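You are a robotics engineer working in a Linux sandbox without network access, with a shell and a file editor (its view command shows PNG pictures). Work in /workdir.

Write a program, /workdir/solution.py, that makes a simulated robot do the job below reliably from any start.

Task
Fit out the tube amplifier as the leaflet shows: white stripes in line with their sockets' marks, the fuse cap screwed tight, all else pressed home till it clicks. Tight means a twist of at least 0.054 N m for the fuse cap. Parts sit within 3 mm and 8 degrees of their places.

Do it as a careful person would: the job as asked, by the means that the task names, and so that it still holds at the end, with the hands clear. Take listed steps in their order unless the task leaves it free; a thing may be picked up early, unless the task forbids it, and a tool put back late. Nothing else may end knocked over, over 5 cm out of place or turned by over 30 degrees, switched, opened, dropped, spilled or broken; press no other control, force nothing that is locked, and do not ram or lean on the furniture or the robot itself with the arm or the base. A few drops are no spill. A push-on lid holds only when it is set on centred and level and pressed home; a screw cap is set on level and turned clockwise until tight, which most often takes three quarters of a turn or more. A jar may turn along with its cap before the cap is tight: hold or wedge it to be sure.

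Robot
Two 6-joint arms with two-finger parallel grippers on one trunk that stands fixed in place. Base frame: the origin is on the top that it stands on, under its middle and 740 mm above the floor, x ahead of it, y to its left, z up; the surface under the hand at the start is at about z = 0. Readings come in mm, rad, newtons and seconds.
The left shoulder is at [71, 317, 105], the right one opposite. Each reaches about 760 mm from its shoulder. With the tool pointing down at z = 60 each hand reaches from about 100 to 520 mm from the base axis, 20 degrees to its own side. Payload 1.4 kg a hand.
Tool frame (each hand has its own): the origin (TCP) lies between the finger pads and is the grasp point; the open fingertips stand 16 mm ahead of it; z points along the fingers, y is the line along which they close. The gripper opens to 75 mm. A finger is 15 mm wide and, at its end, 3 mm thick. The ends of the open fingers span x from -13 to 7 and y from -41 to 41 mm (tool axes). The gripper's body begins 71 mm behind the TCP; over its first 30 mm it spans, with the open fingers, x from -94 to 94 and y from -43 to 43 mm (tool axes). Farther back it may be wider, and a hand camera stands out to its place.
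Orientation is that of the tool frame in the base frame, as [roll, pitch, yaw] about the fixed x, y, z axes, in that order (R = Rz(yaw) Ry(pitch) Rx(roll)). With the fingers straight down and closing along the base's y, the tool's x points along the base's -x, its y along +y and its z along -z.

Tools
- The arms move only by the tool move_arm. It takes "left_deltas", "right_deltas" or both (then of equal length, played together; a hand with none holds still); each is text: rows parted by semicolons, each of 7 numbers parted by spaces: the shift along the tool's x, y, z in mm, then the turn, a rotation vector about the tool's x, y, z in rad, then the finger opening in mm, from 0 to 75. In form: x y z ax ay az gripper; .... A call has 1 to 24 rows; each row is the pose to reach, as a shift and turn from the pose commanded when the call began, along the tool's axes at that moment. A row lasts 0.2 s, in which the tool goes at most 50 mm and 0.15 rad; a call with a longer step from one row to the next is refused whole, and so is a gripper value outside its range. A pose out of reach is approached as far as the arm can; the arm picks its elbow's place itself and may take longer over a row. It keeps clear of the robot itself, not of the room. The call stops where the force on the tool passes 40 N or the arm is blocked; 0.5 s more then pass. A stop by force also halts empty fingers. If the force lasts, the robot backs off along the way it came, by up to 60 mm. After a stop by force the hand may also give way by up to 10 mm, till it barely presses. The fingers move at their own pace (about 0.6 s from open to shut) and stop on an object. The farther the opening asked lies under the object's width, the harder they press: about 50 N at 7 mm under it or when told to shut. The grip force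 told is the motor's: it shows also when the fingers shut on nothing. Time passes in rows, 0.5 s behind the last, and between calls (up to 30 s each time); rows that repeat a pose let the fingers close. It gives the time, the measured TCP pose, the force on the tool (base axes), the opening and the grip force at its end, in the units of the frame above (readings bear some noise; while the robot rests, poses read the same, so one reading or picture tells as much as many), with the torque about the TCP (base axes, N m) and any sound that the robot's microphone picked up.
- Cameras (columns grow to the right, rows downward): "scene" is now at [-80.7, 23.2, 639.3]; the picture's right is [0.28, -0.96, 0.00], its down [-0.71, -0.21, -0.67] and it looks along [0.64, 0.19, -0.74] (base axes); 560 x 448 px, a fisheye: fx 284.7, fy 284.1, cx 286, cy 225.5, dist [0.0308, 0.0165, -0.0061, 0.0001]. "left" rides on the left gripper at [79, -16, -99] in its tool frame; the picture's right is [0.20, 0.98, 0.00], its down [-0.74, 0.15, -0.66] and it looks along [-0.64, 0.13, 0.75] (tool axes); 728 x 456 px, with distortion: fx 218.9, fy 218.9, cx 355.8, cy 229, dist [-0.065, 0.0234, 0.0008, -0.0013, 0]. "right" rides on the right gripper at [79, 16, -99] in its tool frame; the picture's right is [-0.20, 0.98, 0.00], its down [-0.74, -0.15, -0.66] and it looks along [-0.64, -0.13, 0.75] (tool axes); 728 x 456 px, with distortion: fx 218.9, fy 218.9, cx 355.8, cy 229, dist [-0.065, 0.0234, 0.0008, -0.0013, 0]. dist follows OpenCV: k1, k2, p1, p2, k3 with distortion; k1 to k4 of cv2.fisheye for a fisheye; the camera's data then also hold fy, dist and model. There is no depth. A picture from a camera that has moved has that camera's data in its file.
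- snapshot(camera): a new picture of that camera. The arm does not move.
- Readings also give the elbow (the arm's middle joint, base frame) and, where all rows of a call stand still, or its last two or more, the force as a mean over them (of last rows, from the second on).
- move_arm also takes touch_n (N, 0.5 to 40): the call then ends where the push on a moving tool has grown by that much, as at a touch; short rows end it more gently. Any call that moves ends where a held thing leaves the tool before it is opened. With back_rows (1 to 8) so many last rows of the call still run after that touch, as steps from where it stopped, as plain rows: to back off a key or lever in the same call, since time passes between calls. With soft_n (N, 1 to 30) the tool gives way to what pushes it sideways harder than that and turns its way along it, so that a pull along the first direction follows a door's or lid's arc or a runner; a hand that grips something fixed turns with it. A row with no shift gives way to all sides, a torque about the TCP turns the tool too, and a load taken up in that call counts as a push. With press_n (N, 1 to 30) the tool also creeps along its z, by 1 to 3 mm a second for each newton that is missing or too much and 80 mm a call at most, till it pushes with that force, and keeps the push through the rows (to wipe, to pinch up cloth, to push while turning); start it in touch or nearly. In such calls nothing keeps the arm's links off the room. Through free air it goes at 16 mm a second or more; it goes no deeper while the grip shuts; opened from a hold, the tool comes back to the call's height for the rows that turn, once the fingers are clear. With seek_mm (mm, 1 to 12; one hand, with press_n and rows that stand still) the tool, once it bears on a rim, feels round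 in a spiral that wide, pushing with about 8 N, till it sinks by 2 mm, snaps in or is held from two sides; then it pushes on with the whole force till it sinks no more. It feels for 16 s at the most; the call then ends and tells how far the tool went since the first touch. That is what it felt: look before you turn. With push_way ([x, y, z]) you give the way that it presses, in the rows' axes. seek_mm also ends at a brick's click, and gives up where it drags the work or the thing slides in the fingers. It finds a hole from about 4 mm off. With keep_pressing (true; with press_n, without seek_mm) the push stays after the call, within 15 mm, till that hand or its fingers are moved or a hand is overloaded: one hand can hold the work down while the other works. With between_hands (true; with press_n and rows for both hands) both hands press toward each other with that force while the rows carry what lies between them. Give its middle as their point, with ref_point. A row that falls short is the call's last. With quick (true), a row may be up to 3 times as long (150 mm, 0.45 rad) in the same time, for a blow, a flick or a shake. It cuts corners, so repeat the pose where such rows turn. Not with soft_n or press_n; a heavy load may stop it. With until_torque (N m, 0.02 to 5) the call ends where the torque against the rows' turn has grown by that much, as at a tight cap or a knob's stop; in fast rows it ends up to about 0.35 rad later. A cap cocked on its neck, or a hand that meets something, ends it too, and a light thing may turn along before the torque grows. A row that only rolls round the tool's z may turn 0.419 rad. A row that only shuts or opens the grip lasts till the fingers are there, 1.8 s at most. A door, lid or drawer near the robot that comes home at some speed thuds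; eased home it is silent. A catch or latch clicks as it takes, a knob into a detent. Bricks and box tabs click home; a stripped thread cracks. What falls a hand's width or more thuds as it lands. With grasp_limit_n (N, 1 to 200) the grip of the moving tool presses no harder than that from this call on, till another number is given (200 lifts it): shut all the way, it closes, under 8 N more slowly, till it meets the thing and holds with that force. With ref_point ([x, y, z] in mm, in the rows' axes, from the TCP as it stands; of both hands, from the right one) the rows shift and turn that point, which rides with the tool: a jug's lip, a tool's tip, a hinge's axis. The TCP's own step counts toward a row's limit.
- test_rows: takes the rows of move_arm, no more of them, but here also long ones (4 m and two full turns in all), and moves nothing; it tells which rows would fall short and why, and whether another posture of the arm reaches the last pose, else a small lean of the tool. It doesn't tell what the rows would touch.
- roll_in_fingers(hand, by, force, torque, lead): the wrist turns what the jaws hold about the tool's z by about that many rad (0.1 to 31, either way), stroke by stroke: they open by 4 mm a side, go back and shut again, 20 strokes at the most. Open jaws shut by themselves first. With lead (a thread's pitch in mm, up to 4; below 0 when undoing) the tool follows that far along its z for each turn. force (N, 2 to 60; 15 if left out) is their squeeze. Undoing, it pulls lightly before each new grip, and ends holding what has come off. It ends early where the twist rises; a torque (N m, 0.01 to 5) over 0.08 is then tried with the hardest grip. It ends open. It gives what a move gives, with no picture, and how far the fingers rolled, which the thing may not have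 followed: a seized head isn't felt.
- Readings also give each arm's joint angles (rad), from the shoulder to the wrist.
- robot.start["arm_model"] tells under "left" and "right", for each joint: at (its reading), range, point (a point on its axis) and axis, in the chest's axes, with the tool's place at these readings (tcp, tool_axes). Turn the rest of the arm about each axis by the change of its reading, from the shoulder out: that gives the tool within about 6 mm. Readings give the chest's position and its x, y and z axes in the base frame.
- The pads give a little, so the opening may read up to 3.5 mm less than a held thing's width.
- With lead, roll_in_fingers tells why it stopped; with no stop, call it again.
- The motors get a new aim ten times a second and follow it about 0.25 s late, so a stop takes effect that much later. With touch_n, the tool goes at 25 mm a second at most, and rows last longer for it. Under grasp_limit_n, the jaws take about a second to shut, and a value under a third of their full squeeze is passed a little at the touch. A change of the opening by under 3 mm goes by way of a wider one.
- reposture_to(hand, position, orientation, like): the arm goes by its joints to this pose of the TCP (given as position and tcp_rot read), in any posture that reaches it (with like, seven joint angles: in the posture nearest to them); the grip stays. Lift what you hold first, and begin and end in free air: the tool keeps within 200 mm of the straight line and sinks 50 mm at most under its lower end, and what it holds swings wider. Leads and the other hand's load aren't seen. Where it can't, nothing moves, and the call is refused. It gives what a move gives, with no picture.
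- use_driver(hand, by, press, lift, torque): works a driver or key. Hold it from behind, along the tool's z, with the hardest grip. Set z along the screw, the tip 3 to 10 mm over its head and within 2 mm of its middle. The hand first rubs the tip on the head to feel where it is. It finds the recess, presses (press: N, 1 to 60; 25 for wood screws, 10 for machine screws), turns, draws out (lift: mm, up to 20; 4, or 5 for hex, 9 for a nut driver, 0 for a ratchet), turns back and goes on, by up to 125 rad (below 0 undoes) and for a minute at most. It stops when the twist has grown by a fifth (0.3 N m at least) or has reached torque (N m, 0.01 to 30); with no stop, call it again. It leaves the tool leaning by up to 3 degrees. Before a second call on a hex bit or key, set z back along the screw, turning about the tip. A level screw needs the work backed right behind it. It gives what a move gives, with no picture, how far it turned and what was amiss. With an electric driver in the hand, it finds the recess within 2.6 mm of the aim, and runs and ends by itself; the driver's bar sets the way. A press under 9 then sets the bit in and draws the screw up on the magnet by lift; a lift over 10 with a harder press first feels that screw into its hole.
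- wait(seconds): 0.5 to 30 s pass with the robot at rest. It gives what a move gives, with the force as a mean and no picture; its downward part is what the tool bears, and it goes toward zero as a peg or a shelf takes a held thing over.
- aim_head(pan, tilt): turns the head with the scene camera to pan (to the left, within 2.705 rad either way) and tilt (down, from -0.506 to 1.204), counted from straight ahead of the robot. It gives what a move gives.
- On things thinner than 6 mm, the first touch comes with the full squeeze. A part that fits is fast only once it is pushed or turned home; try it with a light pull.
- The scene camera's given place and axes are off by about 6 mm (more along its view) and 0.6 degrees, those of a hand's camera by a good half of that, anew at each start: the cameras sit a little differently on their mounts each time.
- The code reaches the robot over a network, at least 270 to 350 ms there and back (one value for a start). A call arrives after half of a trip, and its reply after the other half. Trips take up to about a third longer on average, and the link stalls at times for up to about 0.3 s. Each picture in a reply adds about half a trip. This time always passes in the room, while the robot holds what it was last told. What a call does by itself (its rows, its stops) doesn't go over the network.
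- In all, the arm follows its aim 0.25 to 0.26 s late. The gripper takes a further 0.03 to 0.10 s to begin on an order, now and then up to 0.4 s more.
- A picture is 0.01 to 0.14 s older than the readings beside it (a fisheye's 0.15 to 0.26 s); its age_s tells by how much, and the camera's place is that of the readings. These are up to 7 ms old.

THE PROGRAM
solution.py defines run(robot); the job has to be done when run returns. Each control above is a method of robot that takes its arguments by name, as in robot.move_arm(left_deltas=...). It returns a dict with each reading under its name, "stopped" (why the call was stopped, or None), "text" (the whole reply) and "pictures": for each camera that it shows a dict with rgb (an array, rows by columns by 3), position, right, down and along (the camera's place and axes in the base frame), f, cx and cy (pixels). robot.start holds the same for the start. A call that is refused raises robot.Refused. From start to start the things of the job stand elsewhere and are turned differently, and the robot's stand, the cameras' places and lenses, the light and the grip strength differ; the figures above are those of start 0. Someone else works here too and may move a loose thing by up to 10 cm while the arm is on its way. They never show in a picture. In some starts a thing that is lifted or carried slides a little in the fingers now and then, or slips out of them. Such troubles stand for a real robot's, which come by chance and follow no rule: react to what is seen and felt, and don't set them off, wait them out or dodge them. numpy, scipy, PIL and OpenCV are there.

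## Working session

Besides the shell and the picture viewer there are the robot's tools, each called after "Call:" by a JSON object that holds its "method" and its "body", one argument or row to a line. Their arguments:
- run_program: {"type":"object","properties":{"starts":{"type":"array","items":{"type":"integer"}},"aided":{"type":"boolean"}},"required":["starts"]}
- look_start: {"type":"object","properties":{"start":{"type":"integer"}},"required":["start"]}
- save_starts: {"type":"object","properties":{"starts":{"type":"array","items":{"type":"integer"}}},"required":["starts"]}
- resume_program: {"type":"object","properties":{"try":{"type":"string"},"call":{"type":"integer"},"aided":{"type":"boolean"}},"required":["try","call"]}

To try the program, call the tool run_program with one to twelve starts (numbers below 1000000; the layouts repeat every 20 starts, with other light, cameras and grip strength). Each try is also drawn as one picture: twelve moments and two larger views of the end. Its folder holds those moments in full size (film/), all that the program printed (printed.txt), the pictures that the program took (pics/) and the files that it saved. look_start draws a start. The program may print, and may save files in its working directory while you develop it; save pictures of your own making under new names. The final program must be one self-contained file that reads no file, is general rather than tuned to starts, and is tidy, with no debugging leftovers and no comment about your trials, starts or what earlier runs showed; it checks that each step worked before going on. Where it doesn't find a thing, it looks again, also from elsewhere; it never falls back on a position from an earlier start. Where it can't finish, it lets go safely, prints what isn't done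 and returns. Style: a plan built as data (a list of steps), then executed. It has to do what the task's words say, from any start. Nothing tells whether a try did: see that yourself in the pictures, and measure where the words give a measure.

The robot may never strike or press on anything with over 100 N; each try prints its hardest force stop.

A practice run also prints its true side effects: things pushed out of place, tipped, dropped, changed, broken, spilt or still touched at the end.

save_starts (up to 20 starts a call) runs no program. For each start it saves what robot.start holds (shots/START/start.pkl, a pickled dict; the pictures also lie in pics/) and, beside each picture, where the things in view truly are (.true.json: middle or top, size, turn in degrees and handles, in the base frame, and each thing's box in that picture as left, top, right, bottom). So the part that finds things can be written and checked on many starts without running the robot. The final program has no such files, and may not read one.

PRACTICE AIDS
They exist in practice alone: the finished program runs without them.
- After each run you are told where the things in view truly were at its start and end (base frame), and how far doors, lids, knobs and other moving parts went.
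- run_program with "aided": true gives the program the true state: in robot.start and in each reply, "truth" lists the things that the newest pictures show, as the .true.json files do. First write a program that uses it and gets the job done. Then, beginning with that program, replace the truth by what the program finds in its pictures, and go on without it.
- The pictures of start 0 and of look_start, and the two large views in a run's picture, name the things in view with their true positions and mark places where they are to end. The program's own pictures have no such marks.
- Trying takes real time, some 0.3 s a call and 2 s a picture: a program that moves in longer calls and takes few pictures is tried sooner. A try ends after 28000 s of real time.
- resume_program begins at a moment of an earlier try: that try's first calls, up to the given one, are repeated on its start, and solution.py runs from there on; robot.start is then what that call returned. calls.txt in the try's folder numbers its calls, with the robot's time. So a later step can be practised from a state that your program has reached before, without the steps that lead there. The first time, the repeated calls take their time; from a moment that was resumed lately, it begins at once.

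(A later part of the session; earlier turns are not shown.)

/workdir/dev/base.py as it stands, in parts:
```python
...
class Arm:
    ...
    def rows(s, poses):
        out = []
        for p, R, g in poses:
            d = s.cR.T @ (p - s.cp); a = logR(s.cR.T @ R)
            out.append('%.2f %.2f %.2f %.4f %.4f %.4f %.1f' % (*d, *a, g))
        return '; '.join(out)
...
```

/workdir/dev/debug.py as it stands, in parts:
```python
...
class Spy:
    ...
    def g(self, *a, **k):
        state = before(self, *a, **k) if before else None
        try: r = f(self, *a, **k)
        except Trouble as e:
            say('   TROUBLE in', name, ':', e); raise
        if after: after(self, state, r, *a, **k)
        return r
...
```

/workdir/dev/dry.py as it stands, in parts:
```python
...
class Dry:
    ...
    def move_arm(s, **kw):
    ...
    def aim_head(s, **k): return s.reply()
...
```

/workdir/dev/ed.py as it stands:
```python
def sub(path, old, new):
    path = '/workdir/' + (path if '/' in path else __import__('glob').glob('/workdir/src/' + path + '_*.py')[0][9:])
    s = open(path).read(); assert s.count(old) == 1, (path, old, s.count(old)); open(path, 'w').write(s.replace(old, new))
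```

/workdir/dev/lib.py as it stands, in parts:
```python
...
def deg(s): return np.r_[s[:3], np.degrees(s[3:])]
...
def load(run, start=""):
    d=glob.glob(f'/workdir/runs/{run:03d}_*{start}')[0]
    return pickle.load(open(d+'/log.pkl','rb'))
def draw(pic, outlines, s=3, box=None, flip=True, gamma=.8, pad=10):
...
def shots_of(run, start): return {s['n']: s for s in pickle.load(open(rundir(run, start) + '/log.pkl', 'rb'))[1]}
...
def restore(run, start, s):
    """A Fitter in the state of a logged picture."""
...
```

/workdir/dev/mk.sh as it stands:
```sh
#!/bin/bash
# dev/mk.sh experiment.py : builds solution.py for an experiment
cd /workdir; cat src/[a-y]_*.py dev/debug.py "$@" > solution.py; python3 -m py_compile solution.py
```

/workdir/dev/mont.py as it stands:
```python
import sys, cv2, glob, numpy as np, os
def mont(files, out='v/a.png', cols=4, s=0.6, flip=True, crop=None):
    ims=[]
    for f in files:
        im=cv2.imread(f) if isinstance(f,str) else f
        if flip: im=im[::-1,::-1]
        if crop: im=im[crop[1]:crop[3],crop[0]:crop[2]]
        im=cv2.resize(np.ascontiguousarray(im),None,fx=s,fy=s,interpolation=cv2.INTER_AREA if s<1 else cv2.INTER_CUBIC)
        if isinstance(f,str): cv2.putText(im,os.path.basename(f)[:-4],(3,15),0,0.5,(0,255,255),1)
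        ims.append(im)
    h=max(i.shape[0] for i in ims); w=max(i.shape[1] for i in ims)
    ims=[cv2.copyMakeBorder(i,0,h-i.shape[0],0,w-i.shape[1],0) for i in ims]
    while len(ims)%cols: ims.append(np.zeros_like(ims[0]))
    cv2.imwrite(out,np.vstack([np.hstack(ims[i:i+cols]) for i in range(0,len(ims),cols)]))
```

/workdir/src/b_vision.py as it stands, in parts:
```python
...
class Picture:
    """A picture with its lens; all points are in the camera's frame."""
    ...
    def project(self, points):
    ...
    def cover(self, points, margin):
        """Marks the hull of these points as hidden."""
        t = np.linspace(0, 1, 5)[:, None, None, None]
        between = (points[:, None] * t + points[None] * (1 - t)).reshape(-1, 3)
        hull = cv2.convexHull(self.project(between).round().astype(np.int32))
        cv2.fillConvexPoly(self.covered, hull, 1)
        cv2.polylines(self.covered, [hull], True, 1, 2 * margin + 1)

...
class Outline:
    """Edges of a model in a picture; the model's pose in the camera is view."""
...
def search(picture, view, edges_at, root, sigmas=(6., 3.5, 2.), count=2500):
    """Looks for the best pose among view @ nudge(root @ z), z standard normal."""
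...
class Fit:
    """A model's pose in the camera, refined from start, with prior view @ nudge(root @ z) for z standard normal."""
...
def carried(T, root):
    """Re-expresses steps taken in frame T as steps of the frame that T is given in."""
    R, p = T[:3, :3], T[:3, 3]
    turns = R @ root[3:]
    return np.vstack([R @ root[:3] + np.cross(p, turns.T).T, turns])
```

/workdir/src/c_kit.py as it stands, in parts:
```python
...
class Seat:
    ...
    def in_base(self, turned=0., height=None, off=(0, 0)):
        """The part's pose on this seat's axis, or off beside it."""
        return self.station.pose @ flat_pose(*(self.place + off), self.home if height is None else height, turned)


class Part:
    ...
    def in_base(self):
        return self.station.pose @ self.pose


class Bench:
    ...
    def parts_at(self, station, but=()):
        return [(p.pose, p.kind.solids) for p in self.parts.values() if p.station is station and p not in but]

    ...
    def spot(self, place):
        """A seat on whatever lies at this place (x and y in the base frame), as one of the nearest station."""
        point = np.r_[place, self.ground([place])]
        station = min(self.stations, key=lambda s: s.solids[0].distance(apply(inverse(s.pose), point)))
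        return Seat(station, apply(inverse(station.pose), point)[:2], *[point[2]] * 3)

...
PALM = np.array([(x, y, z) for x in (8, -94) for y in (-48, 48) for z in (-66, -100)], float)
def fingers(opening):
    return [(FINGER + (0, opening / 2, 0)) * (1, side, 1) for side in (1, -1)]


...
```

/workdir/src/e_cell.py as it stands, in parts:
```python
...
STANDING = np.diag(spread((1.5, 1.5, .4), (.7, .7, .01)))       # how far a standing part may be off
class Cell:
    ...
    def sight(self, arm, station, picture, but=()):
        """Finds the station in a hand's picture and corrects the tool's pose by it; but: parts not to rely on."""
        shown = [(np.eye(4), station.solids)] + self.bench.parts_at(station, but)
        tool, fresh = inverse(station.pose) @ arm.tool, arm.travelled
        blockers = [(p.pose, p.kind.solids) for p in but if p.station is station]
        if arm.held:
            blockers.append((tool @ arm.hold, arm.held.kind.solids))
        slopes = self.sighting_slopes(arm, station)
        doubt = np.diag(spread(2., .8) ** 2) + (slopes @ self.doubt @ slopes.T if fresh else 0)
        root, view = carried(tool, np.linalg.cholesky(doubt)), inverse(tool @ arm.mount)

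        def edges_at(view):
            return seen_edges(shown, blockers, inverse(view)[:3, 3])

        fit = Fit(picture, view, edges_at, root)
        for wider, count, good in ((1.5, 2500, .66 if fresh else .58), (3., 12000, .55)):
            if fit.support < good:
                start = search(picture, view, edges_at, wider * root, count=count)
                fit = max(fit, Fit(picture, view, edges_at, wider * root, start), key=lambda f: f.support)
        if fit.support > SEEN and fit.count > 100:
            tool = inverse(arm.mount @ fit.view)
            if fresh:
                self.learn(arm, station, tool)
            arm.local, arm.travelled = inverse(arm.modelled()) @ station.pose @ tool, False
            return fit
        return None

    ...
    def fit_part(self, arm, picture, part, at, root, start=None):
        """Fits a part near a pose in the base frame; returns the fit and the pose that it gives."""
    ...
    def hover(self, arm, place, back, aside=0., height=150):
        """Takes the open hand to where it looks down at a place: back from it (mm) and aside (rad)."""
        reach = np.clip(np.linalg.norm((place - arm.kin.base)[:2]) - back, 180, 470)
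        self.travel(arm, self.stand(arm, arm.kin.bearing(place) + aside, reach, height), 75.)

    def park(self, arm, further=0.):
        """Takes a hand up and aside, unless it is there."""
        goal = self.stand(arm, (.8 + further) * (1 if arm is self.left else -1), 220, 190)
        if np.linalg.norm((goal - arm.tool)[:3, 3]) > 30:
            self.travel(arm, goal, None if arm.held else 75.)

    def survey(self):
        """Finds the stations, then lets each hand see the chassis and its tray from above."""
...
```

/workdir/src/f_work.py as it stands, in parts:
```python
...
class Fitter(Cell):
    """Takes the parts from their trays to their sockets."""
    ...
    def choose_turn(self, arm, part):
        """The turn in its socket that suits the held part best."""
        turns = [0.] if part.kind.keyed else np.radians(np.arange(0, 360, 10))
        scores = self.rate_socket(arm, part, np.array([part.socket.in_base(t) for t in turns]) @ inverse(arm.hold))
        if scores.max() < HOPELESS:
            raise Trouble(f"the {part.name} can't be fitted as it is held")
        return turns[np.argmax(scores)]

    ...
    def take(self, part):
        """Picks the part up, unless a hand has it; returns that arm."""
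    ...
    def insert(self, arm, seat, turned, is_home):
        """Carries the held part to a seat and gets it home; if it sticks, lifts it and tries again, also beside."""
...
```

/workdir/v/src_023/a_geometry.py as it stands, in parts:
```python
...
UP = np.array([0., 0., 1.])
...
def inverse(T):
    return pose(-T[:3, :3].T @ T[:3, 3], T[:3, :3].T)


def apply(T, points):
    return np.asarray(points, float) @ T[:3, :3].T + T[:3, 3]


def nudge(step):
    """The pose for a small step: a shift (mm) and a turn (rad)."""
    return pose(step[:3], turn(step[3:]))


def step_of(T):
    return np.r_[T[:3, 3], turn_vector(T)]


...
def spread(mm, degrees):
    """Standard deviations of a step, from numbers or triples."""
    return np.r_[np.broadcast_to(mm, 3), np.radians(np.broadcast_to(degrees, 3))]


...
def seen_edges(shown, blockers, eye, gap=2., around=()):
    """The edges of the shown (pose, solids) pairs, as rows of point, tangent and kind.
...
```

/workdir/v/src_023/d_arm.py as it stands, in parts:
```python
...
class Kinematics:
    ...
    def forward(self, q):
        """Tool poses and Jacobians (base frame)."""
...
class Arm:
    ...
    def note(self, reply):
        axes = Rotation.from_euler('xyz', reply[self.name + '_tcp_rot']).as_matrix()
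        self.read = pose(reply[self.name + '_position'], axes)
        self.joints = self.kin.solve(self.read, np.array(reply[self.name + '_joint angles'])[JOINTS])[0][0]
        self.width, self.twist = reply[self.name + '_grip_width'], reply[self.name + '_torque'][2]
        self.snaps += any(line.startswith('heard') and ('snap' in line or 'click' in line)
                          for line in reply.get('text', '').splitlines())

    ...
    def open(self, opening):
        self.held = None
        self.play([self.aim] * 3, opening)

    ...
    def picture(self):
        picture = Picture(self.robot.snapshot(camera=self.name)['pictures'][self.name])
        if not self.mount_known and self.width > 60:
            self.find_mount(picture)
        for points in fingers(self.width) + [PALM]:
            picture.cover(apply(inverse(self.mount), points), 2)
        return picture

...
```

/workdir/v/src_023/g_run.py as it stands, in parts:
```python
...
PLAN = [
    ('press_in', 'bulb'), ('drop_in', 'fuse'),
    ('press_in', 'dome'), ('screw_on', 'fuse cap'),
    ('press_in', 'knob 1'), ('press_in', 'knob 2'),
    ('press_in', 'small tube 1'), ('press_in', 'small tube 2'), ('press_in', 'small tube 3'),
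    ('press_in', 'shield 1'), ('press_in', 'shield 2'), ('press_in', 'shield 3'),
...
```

View /workdir/v/a.png

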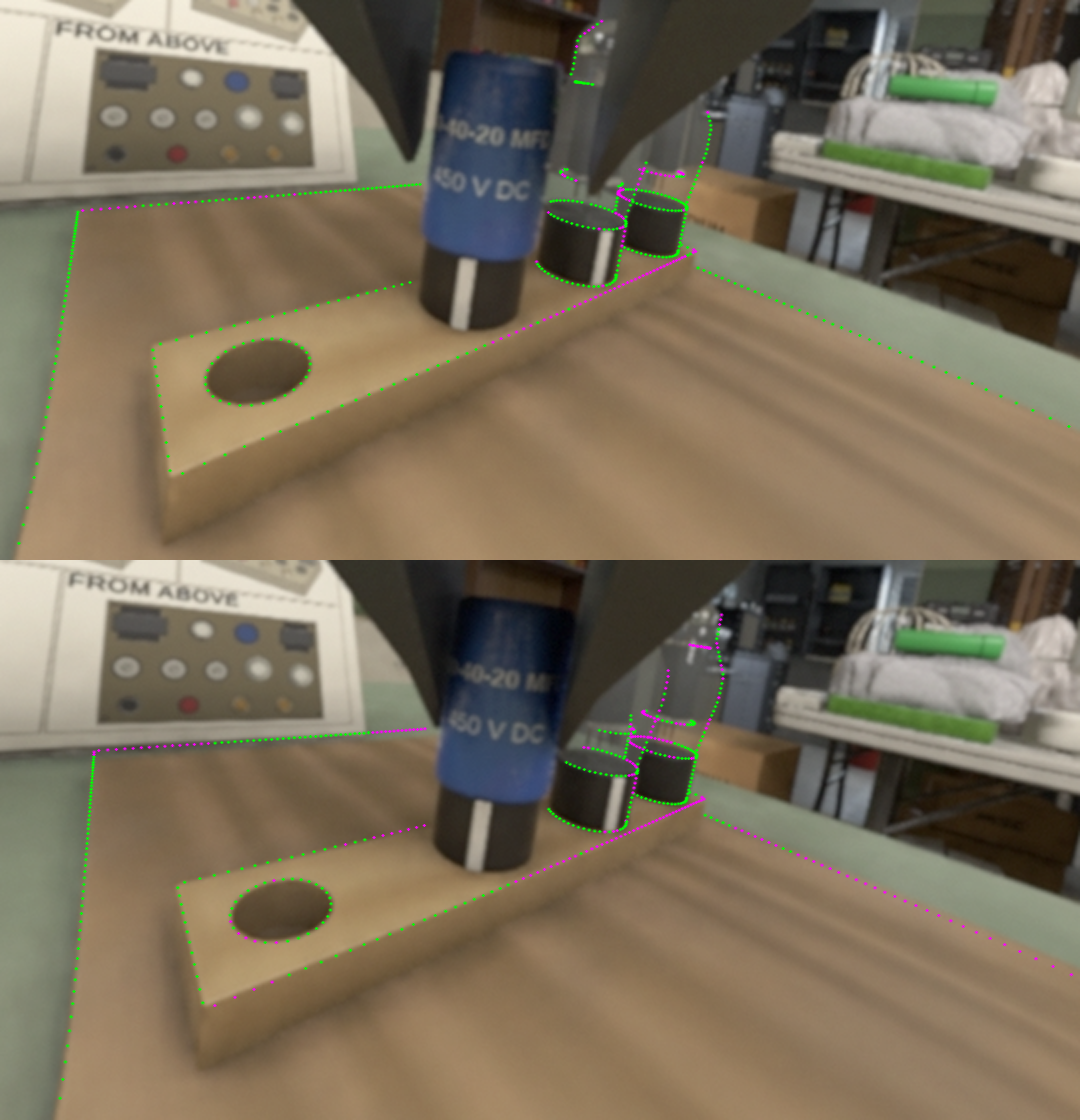

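```bash
cd /workdir; export OMP_NUM_THREADS=1; cat > dev/t_sup4.py <<'EOF'
exec(open('dev/lib.py').read())
s = shots_of(25, 1023)[440]; F, arm, p0 = restore(25, 1023, s); st = F.bench.stations[2]; ims = []
f = 'runs/024_start1023/pics/511_left'; d = json.load(open(f + '.json')); d['rgb'] = cv2.imread(f + '.png')[..., ::-1].copy(); p = Picture(d)
for points in fingers(34.3) + [PALM]: p.cover(apply(inverse(s['mount']), points), 2)
but = [F.bench.parts['capacitor']]; tool = inverse(st.pose) @ arm.tool
shown = [(np.eye(4), st.solids)] + F.bench.parts_at(st, but); blockers = [(q.pose, q.kind.solids) for q in but]
ed = lambda v: seen_edges(shown, blockers, inverse(v)[:3, 3]); root = carried(tool, np.diag(spread(6., 2.4))); view = inverse(tool @ arm.mount)
rng = np.random.default_rng(1); fits = []
for k in range(60):
    fit = Fit(p, view, ed, root, view @ nudge(root @ rng.standard_normal(6) * .4), sigmas=(4., 2.5, 1.5, 1., .7)); fits.append(fit)
fits.sort(key=lambda f: -f.support)
for fit in fits[:40:4]: print(round(fit.support, 2), fit.count, deg(step_of(inverse(tool) @ inverse(arm.mount @ fit.view))))
for name, kw in (('plain', {}), ('wide', dict(sigmas=(4., 2.5, 1.5, 1., .7)))):
    fit = Fit(p, view, ed, root / 3, **kw); print(name, round(fit.support, 2), deg(step_of(inverse(tool) @ inverse(arm.mount @ fit.view))))
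fit = fits[0]
cv2.imwrite('v/a.png', draw(p, [(fit.outline.pixels, fit.weight)], s=2, box=(60, 0, 600, 280)))
for n in ('504', '506', '511', '512'):
    d = json.load(open('runs/024_start1023/pics/%s_left.json' % n)); print(n, d['position'], d['along'], d.get('age_s'))
EOF
python3 dev/t_sup4.py 2>&1 | head -30
```

```text
0.57 556 [ 3.88 -0.84  2.46  0.12 -0.08  0.46]
0.48 556 [ 3.17 -0.14  2.77  1.15  1.28 -0.55]
0.47 555 [ 3.16 -0.18  2.8   1.12  1.3  -0.52]
0.47 554 [ 3.15 -0.19  2.8   1.11  1.3  -0.52]
0.47 554 [ 3.16 -0.18  2.8   1.11  1.3  -0.52]
0.47 554 [ 3.15 -0.18  2.8   1.11  1.3  -0.51]
0.47 555 [ 3.16 -0.17  2.8   1.11  1.29 -0.52]
0.47 554 [ 3.15 -0.22  2.79  1.09  1.31 -0.49]
0.47 552 [ 3.52 -0.82  2.62  0.35  0.52  0.19]
0.47 554 [ 3.14 -0.22  2.83  1.08  1.32 -0.49]
plain 0.57 [ 3.87 -0.85  2.46  0.11 -0.06  0.46]
wide 0.47 [ 3.16 -0.2   2.76  1.1   1.28 -0.5 ]
504 [222.5, -96.8, 131.4] [0.7645, -0.6419, -0.0587] 0.026
506 [245.9, -127.1, 95.1] [0.7622, -0.6461, -0.0408] 0.041
511 [247.3, -123.7, 91.7] [0.7643, -0.643, -0.049] 0.028
512 [247.3, -123.7, 91.7] [0.7643, -0.643, -0.0491] 0.038
```

View /workdir/v/a.png

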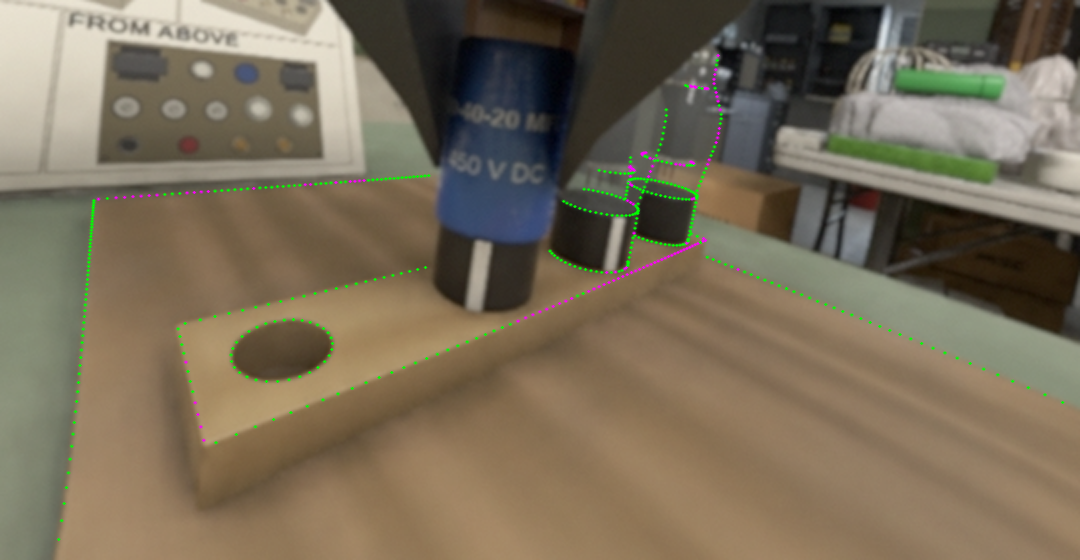

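```bash
cd /workdir; export OMP_NUM_THREADS=1; cat > dev/t_thin.py <<'EOF'
exec(open('dev/lib.py').read())
_init = Outline.__init__; CELLPX = 0
def init(self, picture, view, rows, masked=True):
    if CELLPX:
        px = picture.project(apply(view, rows[:, :3])); rows = rows[np.sort(np.unique(np.floor(px / CELLPX) @ (1, 4096), return_index=True)[1])]
    _init(self, picture, view, rows, masked)
Outline.__init__ = init
rng = np.random.default_rng(0); res = {}
for run, start in eval(sys.argv[1]):
    for n, s in list(shots_of(run, start).items()):
        if s.get('station') is None or n < 20 or (s['station'] != 'right tray' and n % 6) or (s['station'] == 'right tray' and n % 2): continue
        F, arm, p = restore(run, start, s); st = [x for x in F.bench.stations if x.name == s['station']][0]
        but = [F.bench.parts[k] for k in s['but']]; local, tool = arm.local, arm.tool
        steps = [np.zeros(6)] + [spread(1.6, .6) * rng.standard_normal(6) for _ in range(2)]
        for CELLPX in (0, 2., 3.):
            got = []
            for step in steps:
                arm.local, arm.travelled = local @ nudge(step), False; t0 = time.time()
                f = F.sight(arm, st, p, but); got.append((f.support, f.count, step_of(inverse(tool) @ arm.tool), time.time() - t0) if f else (0, 0, np.full(6, 9.), 0))
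            best = max(got, key=lambda g: g[0])
            res.setdefault((st.name, CELLPX), []).extend([(g[0], g[1], np.linalg.norm((g[2] - best[2])[:3]), np.degrees(np.linalg.norm((g[2] - best[2])[3:])), np.linalg.norm(best[2][:3]), g[3], start, n) for g in got])
pickle.dump(res, open(sys.argv[2], 'wb'))
EOF
time (python3 dev/t_thin.py "[(25,1023),(20,105),(20,103),(20,100)]" v/r0.pkl > v/p0.txt 2>&1 & python3 dev/t_thin.py "[(20,110),(20,107),(25,1014),(20,106)]" v/r1.pkl > v/p1.txt 2>&1; wait); head -5 v/p0.txt v/p1.txt; cat > dev/t_thin2.py <<'EOF'
import pickle, numpy as np
a, b = (pickle.load(open('v/r%d.pkl' % k, 'rb')) for k in (0, 1))
for k in sorted(a):
    v = np.array(a[k] + b[k]); print(k, len(v), 'support min %.2f p5 %.2f med %.2f | count min %d | off best: >.5mm %d >.5deg %d max %.1f mm %.1f deg | vs logged p50 %.2f p95 %.2f | t %.2f' % (v[:, 0].min(), np.percentile(v[:, 0], 5), np.median(v[:, 0]), v[:, 1].min(), (v[:, 2] > .5).sum(), (v[:, 3] > .5).sum(), v[:, 2].max(), v[:, 3].max(), np.median(v[:, 4]), np.percentile(v[:, 4], 95), v[:, 5].mean()))
EOF
python3 dev/t_thin2.py
```

```text
==> v/p0.txt <==

==> v/p1.txt <==
('chassis', 0) 309 support min 0.54 p5 0.58 med 0.69 | count min 509 | off best: >.5mm 0 >.5deg 0 max 0.3 mm 0.3 deg | vs logged p50 0.02 p95 0.07 | t 0.07
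('chassis', 2.0) 309 support min 0.53 p5 0.58 med 0.69 | count min 462 | off best: >.5mm 0 >.5deg 0 max 0.3 mm 0.3 deg | vs logged p50 0.04 p95 0.14 | t 0.07
('chassis', 3.0) 309 support min 0.54 p5 0.58 med 0.69 | count min 429 | off best: >.5mm 0 >.5deg 0 max 0.4 mm 0.3 deg | vs logged p50 0.08 p95 0.22 | t 0.07
('left tray', 0) 120 support min 0.64 p5 0.66 med 0.80 | count min 176 | off best: >.5mm 1 >.5deg 0 max 1.5 mm 0.4 deg | vs logged p50 0.01 p95 0.05 | t 0.03
('left tray', 2.0) 120 support min 0.64 p5 0.66 med 0.80 | count min 176 | off best: >.5mm 1 >.5deg 0 max 1.7 mm 0.4 deg | vs logged p50 0.02 p95 0.06 | t 0.02
('left tray', 3.0) 120 support min 0.65 p5 0.67 med 0.81 | count min 175 | off best: >.5mm 1 >.5deg 0 max 1.8 mm 0.3 deg | vs logged p50 0.03 p95 0.10 | t 0.03
('right tray', 0) 222 support min 0.53 p5 0.55 med 0.65 | count min 270 | off best: >.5mm 4 >.5deg 1 max 3.9 mm 0.5 deg | vs logged p50 0.04 p95 1.94 | t 0.09
('right tray', 2.0) 222 support min 0.53 p5 0.55 med 0.65 | count min 264 | off best: >.5mm 3 >.5deg 1 max 3.8 mm 0.5 deg | vs logged p50 0.07 p95 2.05 | t 0.07
('right tray', 3.0) 222 support min 0.54 p5 0.54 med 0.65 | count min 248 | off best: >.5mm 5 >.5deg 3 max 3.8 mm 1.9 deg | vs logged p50 0.10 p95 2.06 | t 0.09
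real	1m25.765s
user	2m12.328s
sys	0m9.456s
```

```bash
cd /workdir; export OMP_NUM_THREADS=1; cat > dev/t_thin3.py <<'EOF'
exec(open('dev/lib.py').read())
a, b = (pickle.load(open('v/r%d.pkl' % k, 'rb')) for k in (0, 1)); v = np.array(a[('right tray', 0)] + b[('right tray', 0)])
for start, n in sorted({(int(r[6]), int(r[7])) for r in v if r[2] > .5 or r[4] > .8}):
    run = 25 if start > 1000 else 20; s = shots_of(run, start)[n]; F, arm, p = restore(run, start, s); st = F.bench.stations[2]
    but = [F.bench.parts[k] for k in s['but']]; tool = arm.tool; part = but[0]
    res = lambda: (lambda r: '%.2f %s' % (r[0].support, (apply(r[1], 30 * UP) - apply(part.in_base(), 30 * UP)).round(1)))(F.fit_part(arm, p, part, part.in_base(), STANDING))
    before = res(); arm.travelled = False; f = F.sight(arm, st, p, but)
    print(start, n, arm.name, part.name, 'old', before, '| new %.2f' % f.support, res(), 'moved', (arm.tool - tool)[:3, 3].round(1), 'trials', [(round(r[0], 2), round(r[2], 1)) for r in v.tolist() if r[6] == start and r[7] == n])
EOF
python3 dev/t_thin3.py 2>&1 | head -30
```

```text
100 520 right output tube 2 old 0.66 [0.3 0.7 0.5] | new 0.83 0.66 [0.2 0.9 0.6] moved [-0.2  0.2  0.2] trials [(0.83, 0.0), (0.83, 0.0), (0.61, 3.9)]
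103 496 left output tube 2 old 0.73 [ 0.1 -0.   0.1] | new 0.77 0.72 [-0.1  0.4  0.6] moved [-0.5  0.1  0.8] trials [(0.77, 0.0), (0.73, 0.5), (0.77, 0.0)]
103 498 left output tube 2 old 0.64 [0.5 1.6 0.1] | new 0.71 0.64 [ 0.3 -0.2  0.2] moved [-0.1 -2.   0.1] trials [(0.71, 0.0), (0.71, 0.0), (0.71, 0.1)]
107 460 left output tube 2 old 0.69 [ 0.5  0.2 -0.1] | new 0.70 0.69 [ 0.4 -0.4  0.1] moved [-0.3 -0.8  0.5] trials [(0.7, 0.0), (0.7, 0.0), (0.69, 0.2)]
107 462 left output tube 2 old 0.57 [0.2 2.1 0.5] | new 0.65 0.56 [-0.   0.3  0.5] moved [-0.2 -2.1 -0.1] trials [(0.65, 0.0), (0.65, 0.0), (0.65, 0.1)]
110 482 left output tube 2 old 0.56 [-0.3  1.6  0.4] | new 0.67 0.56 [-0.3 -0.3  0.3] moved [ 0.  -2.1 -0.2] trials [(0.67, 0.0), (0.68, 0.0), (0.68, 0.1)]
1014 486 left output tube 2 old 0.63 [1.1 1.9 0.2] | new 0.69 0.63 [0.  0.4 0.7] moved [-1.  -1.6  0.6] trials [(0.69, 0.0), (0.68, 1.6), (0.68, 1.5)]
1023 498 left output tube 2 old 0.64 [ 0.4  0.4 -0. ] | new 0.70 0.63 [ 0.2 -0.2  0.2] moved [-0.3 -0.9  0.5] trials [(0.7, 0.0), (0.7, 0.0), (0.7, 0.0)]
1023 500 left output tube 2 old 0.54 [ 0.6  1.  -0. ] | new 0.67 0.54 [ 0.5 -0.5 -0.1] moved [-0.1 -1.8 -0. ] trials [(0.67, 0.0), (0.67, 0.0), (0.67, 0.1)]
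```

```bash
cd /workdir; export OMP_NUM_THREADS=1; cat > dev/t_sup5.py <<'EOF'
exec(open('dev/lib.py').read())
s = shots_of(25, 1023)[440]; F, arm, p0 = restore(25, 1023, s); st = F.bench.stations[2]; ims = []
f = 'runs/024_start1023/pics/511_left'; d = json.load(open(f + '.json')); d['rgb'] = cv2.imread(f + '.png')[..., ::-1].copy(); p = Picture(d)
for points in fingers(34.3) + [PALM]: p.cover(apply(inverse(s['mount']), points), 2)
but = [F.bench.parts['capacitor']]; true = inverse(st.pose) @ arm.tool @ nudge(np.r_[3.88, -.84, 2.46, np.radians([.12, -.08, .46])])
shown = [(np.eye(4), st.solids)] + F.bench.parts_at(st, but); blockers = [(q.pose, q.kind.solids) for q in but]
ed = lambda v: seen_edges(shown, blockers, inverse(v)[:3, 3]); rng = np.random.default_rng(1); out = []
for k in range(24):
    tool = true @ nudge(spread(1.2, .3) * rng.standard_normal(6)); root = carried(tool, np.diag(spread(2., .8))); view = inverse(tool @ arm.mount)
    row = [Fit(p, view, ed, root).support, Fit(p, view, ed, root, sigmas=(1.5, 1., .7)).support]
    for sig in ((6., 3.5, 2.), (4., 2., 1.2)):
        start = search(p, view, ed, 1.5 * root, sig)
        row += [Fit(p, view, ed, 1.5 * root, start, sigmas=sg).support for sg in ((2.5, 1.5, 1., .7), (1.5, 1., .7))]
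    out.append(row)
out = np.array(out); print((out > .54).mean(0)); print(out.mean(0))
EOF
python3 dev/t_sup5.py 2>&1 | head -30
```

```text
[0.58 0.83 0.5  1.   0.54 1.  ]
[0.53 0.55 0.52 0.57 0.52 0.57]
```

```bash
cd /workdir; export OMP_NUM_THREADS=1; cat > dev/e1.py <<'EOF'
exec(open('/workdir/dev/ed.py').read())
sub('e', '''        for wider, count, good in ((1.5, 2500, .66 if fresh else .58), (3., 12000, .55)):
            if fit.support < good:
                start = search(picture, view, edges_at, wider * root, count=count)
                fit = max(fit, Fit(picture, view, edges_at, wider * root, start), key=lambda f: f.support)
''', '''        for wider, count, good in ((1.5, 2500, .68), (3., 12000, .55)):
            if fit.support < good:
                start = search(picture, view, edges_at, wider * root, count=count)
                fits = [Fit(picture, view, edges_at, wider * root, start, (first, 1., .7)) for first in (1.5, 2.5)]
                fit = max(fit, *fits, key=lambda f: f.support)
''')
EOF
python3 dev/e1.py; sed -i 's/for CELLPX in (0, 2., 3.)/for CELLPX in (0,)/' dev/t_thin.py; (python3 dev/t_thin.py "[(25,1023),(20,105),(20,103),(20,100)]" v/r0.pkl > v/p0.txt 2>&1 & python3 dev/t_thin.py "[(20,110),(20,107),(25,1014),(20,106)]" v/r1.pkl > v/p1.txt 2>&1; wait); python3 dev/t_thin2.py; cp -r src v/src_026; python3 - <<'EOF'
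import pickle, json
S=pickle.load(open('/workdir/runs/025_start1014/log.pkl','rb'))[1]
print(json.dumps(S[-1]['truth'][1])[:600]); print(json.dumps(S[-1]['truth'][-1])[:600])
C=pickle.load(open('/workdir/runs/025_start1014/log.pkl','rb'))[0]
for c in C[489:493]: print(c[0], c[1], c[3].get('left_position'), [ [round(float(x)) for x in r.split()[:3]] for r in c[2].get('left_deltas','').split(';') if r][:12])
print(open('/workdir/dev/faults.py').read()[:1500])
EOF
```

```text
('chassis', 0) 309 support min 0.54 p5 0.58 med 0.69 | count min 509 | off best: >.5mm 0 >.5deg 0 max 0.2 mm 0.2 deg | vs logged p50 0.01 p95 0.06 | t 0.17
('left tray', 0) 120 support min 0.65 p5 0.66 med 0.80 | count min 176 | off best: >.5mm 0 >.5deg 0 max 0.1 mm 0.1 deg | vs logged p50 0.02 p95 0.05 | t 0.05
('right tray', 0) 222 support min 0.54 p5 0.55 med 0.65 | count min 270 | off best: >.5mm 2 >.5deg 1 max 1.6 mm 0.6 deg | vs logged p50 0.05 p95 1.98 | t 0.18
{"name": "fuse cap", "centre": [321.0, 280.0, 72.0], "size": [23.0, 23.0, 24.0], "yaw": -64.0, "tilt": 0, "foot_top_z": [60.0, 84.0]}
{"name": "amplifier parts board", "centre": [338.0, -252.0, 11.0], "size": [240.0, 300.0, 21.0], "yaw": -98.0, "tilt": 0, "foot_top_z": [0.0, 21.0]}
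490 move_arm [326.1, -281.5, 108.6] [[-8, 0, -4], [-11, 0, -7], [-14, 0, -9], [-17, 0, -11], [-20, 0, -13], [-23, 0, -15], [-23, 0, -15], [-23, 0, -15]]
491 move_arm [326.4, 118.1, 142.2] [[-27, -2, -11], [-52, -3, -26], [-75, -3, -43], [-96, -3, -61], [-102, -3, -67], [-104, 21, -84], [-104, 44, -103], [-102, 66, -123], [-98, 87, -143], [-91, 105, -164], [-82, 122, -186], [-72, 137, -207]]
492 move_arm [326.1, 117.8, 142.2] [[0, 0, 0], [0, 0, 0]]
493 snapshot None []
# fault injection (development only): exercises the trouble paths
PLAN = [p for p in PLAN if p[1] in ('bulb', 'fuse', 'dome', 'fuse cap', 'knob 1', 'small tube 1', 'shield 1', 'rectifier')]
DONE = set()
def once(tag):
    if tag in DONE: return False
    DONE.add(tag); say('FAULT', tag); return True
_grasp, _insert, _sink2, _turn = Fitter.grasp, Fitter.insert, Fitter.sink, Fitter.turn_cap
def drop(arm):
    held = arm.held; arm.open(held.kind.width + 14); arm.glide(arm.eased(pose(45 * UP) @ arm.tool)); arm.held = held; arm.play([arm.aim] * 6, 0.)
def grasp(self, arm, part):
    r = _grasp(self, arm, part)
    if part.name == 'dome' and once('drop dome beside'):
        arm.glide(arm.eased(pose((-25, -20, -8)) @ arm.tool)); drop(arm)
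    if part.name == 'small tube 1' and once('drop tube into holder'):
        arm.glide(arm.eased(pose((0, 0, -18)) @ arm.tool)); drop(arm)
    if part.name == 'knob 1' and once('chassis lost'):
        self.bench.chassis.pose = self.bench.chassis.pose @ flat_pose(-50, -60, 0, .3)
    return r
def sink(self, arm, seat, *a):
    name = arm.held.name
    if name in ('bulb', 'shield 1', 'rectifier') and seat is arm.held.socket and (once(name + ' trouble 1') or once(name + ' trouble 2')):
        raise Trouble('injected')
    return _sink2(self, arm, seat, *a)
def turn_cap(self, arm, seat, turns, height):
    r = _turn(self, arm, seat, turns, height)
    if height < 62.3 and once('cap stroke'):
        arm.stopped = True; raise Trouble('injected')
   
```

```bash
cd /workdir; cat > dev/drops.py <<'EOF'
# drop experiment (development only): where do parts land that leave the fingers?
class Dropped(Exception): pass
RNG = None
def drop_play(arm, share):
    """Makes the next travel open the fingers part of the way along."""
    plain = arm.play
    def play(aims, opening=None, **options):
        del arm.play
        k = max(1, int(share * (len(aims) - 2))); aims = aims[:k + 3]
        start, *poses = arm.kin.forward([arm.aim, *aims])[0]; arm.held = None
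        for first in range(0, len(poses), 24):
            text = '; '.join('%.3f %.3f %.3f %.5f %.5f %.5f %.2f' % (*step_of(inverse(start) @ T), 0 if first + i < k - 1 else 75) for i, T in enumerate(poses[first:first + 24]))
            arm.note(arm.robot.move_arm(**{arm.name + '_deltas': text})); start = poses[first:first + 24][-1]
        arm.aim, arm.opening = aims[-1], 75.
        raise Dropped(arm.kin.forward(aims[min(k, len(aims) - 1)] + arm.offsets)[0][0] @ arm.hold)
    arm.play = play
TRUE = {'bulb': 'pilot bulb', 'fuse': 'glass fuse', 'dome': 'pilot dome', 'fuse cap': 'fuse cap', 'knob': 'round control knob', 'small tube': 'small tube', 'shield': 'tube shield', 'rectifier': 'rectifier tube', 'capacitor': 'can capacitor', 'output tube': 'output tube'}
def _run(robot):
    f = Fitter(robot); f.survey(); rng = np.random.default_rng(int(robot.start['left_position'][0] * 10 + robot.start['pictures']['left']['rgb'].sum()) % 100000)
    def truth():
        for a in f.arms: f.park(a, .4)
        robot.aim_head(pan=.2, tilt=1.); return robot.snapshot(camera='scene')['truth']
    before, DROPS = truth(), []
    for action, name in PLAN:
        part = f.bench.parts[name]
        try:
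            arm = f.take(part); share = rng.uniform(.05, .95); drop_play(arm, share)
            f.insert(arm, part.socket, f.choose_turn(arm, part), None)
        except Dropped as d: at = d.args[0]
        except Trouble as t:
            print(name, 'trouble', t); part.seat = None
            for a in f.arms: a.__dict__.pop('play', None); a.held = None; a.open(75)
            continue
        heard = [l for l in robot.last['text'].splitlines() if l.startswith('heard')]; robot.wait(seconds=2)
        after = truth()
        new = [t for t in after if not any(u['name'] == t['name'] and np.linalg.norm(np.subtract(u['centre'], t['centre'])) < 3 for u in before)]
        mine = [t for t in new if t['name'] == TRUE[name.rstrip(' 123')]]
        print('%s from %s:' % (name, at[:3, 3].round()), '; '.join('%s %s tilt %s d %.0f' % ('' if t in mine else t['name'], np.array(t['centre'], int), t.get('tilt'), np.hypot(*(t['centre'][:2] - at[:2, 3]))) for t in new) or 'not seen', *heard)
        before, ns = after, []
        try:
            for place in [at[:3, 3]] + [np.array(t['centre']) for t in mine[:1]]:
                f.hover(arm, place, 40); station = f.bench.spot(place[:2]).station; f.sight(arm, station, arm.picture()); ns.append(robot.n)
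        except Trouble as t: print('  hover', t)
        DROPS.append(dict(name=name, at=at, shots=ns, mine=mine, truth=after)); pickle.dump(DROPS, open('drops.pkl', 'wb'))
EOF
dev/mk.sh dev/drops.py
```

```text
(no output)
```

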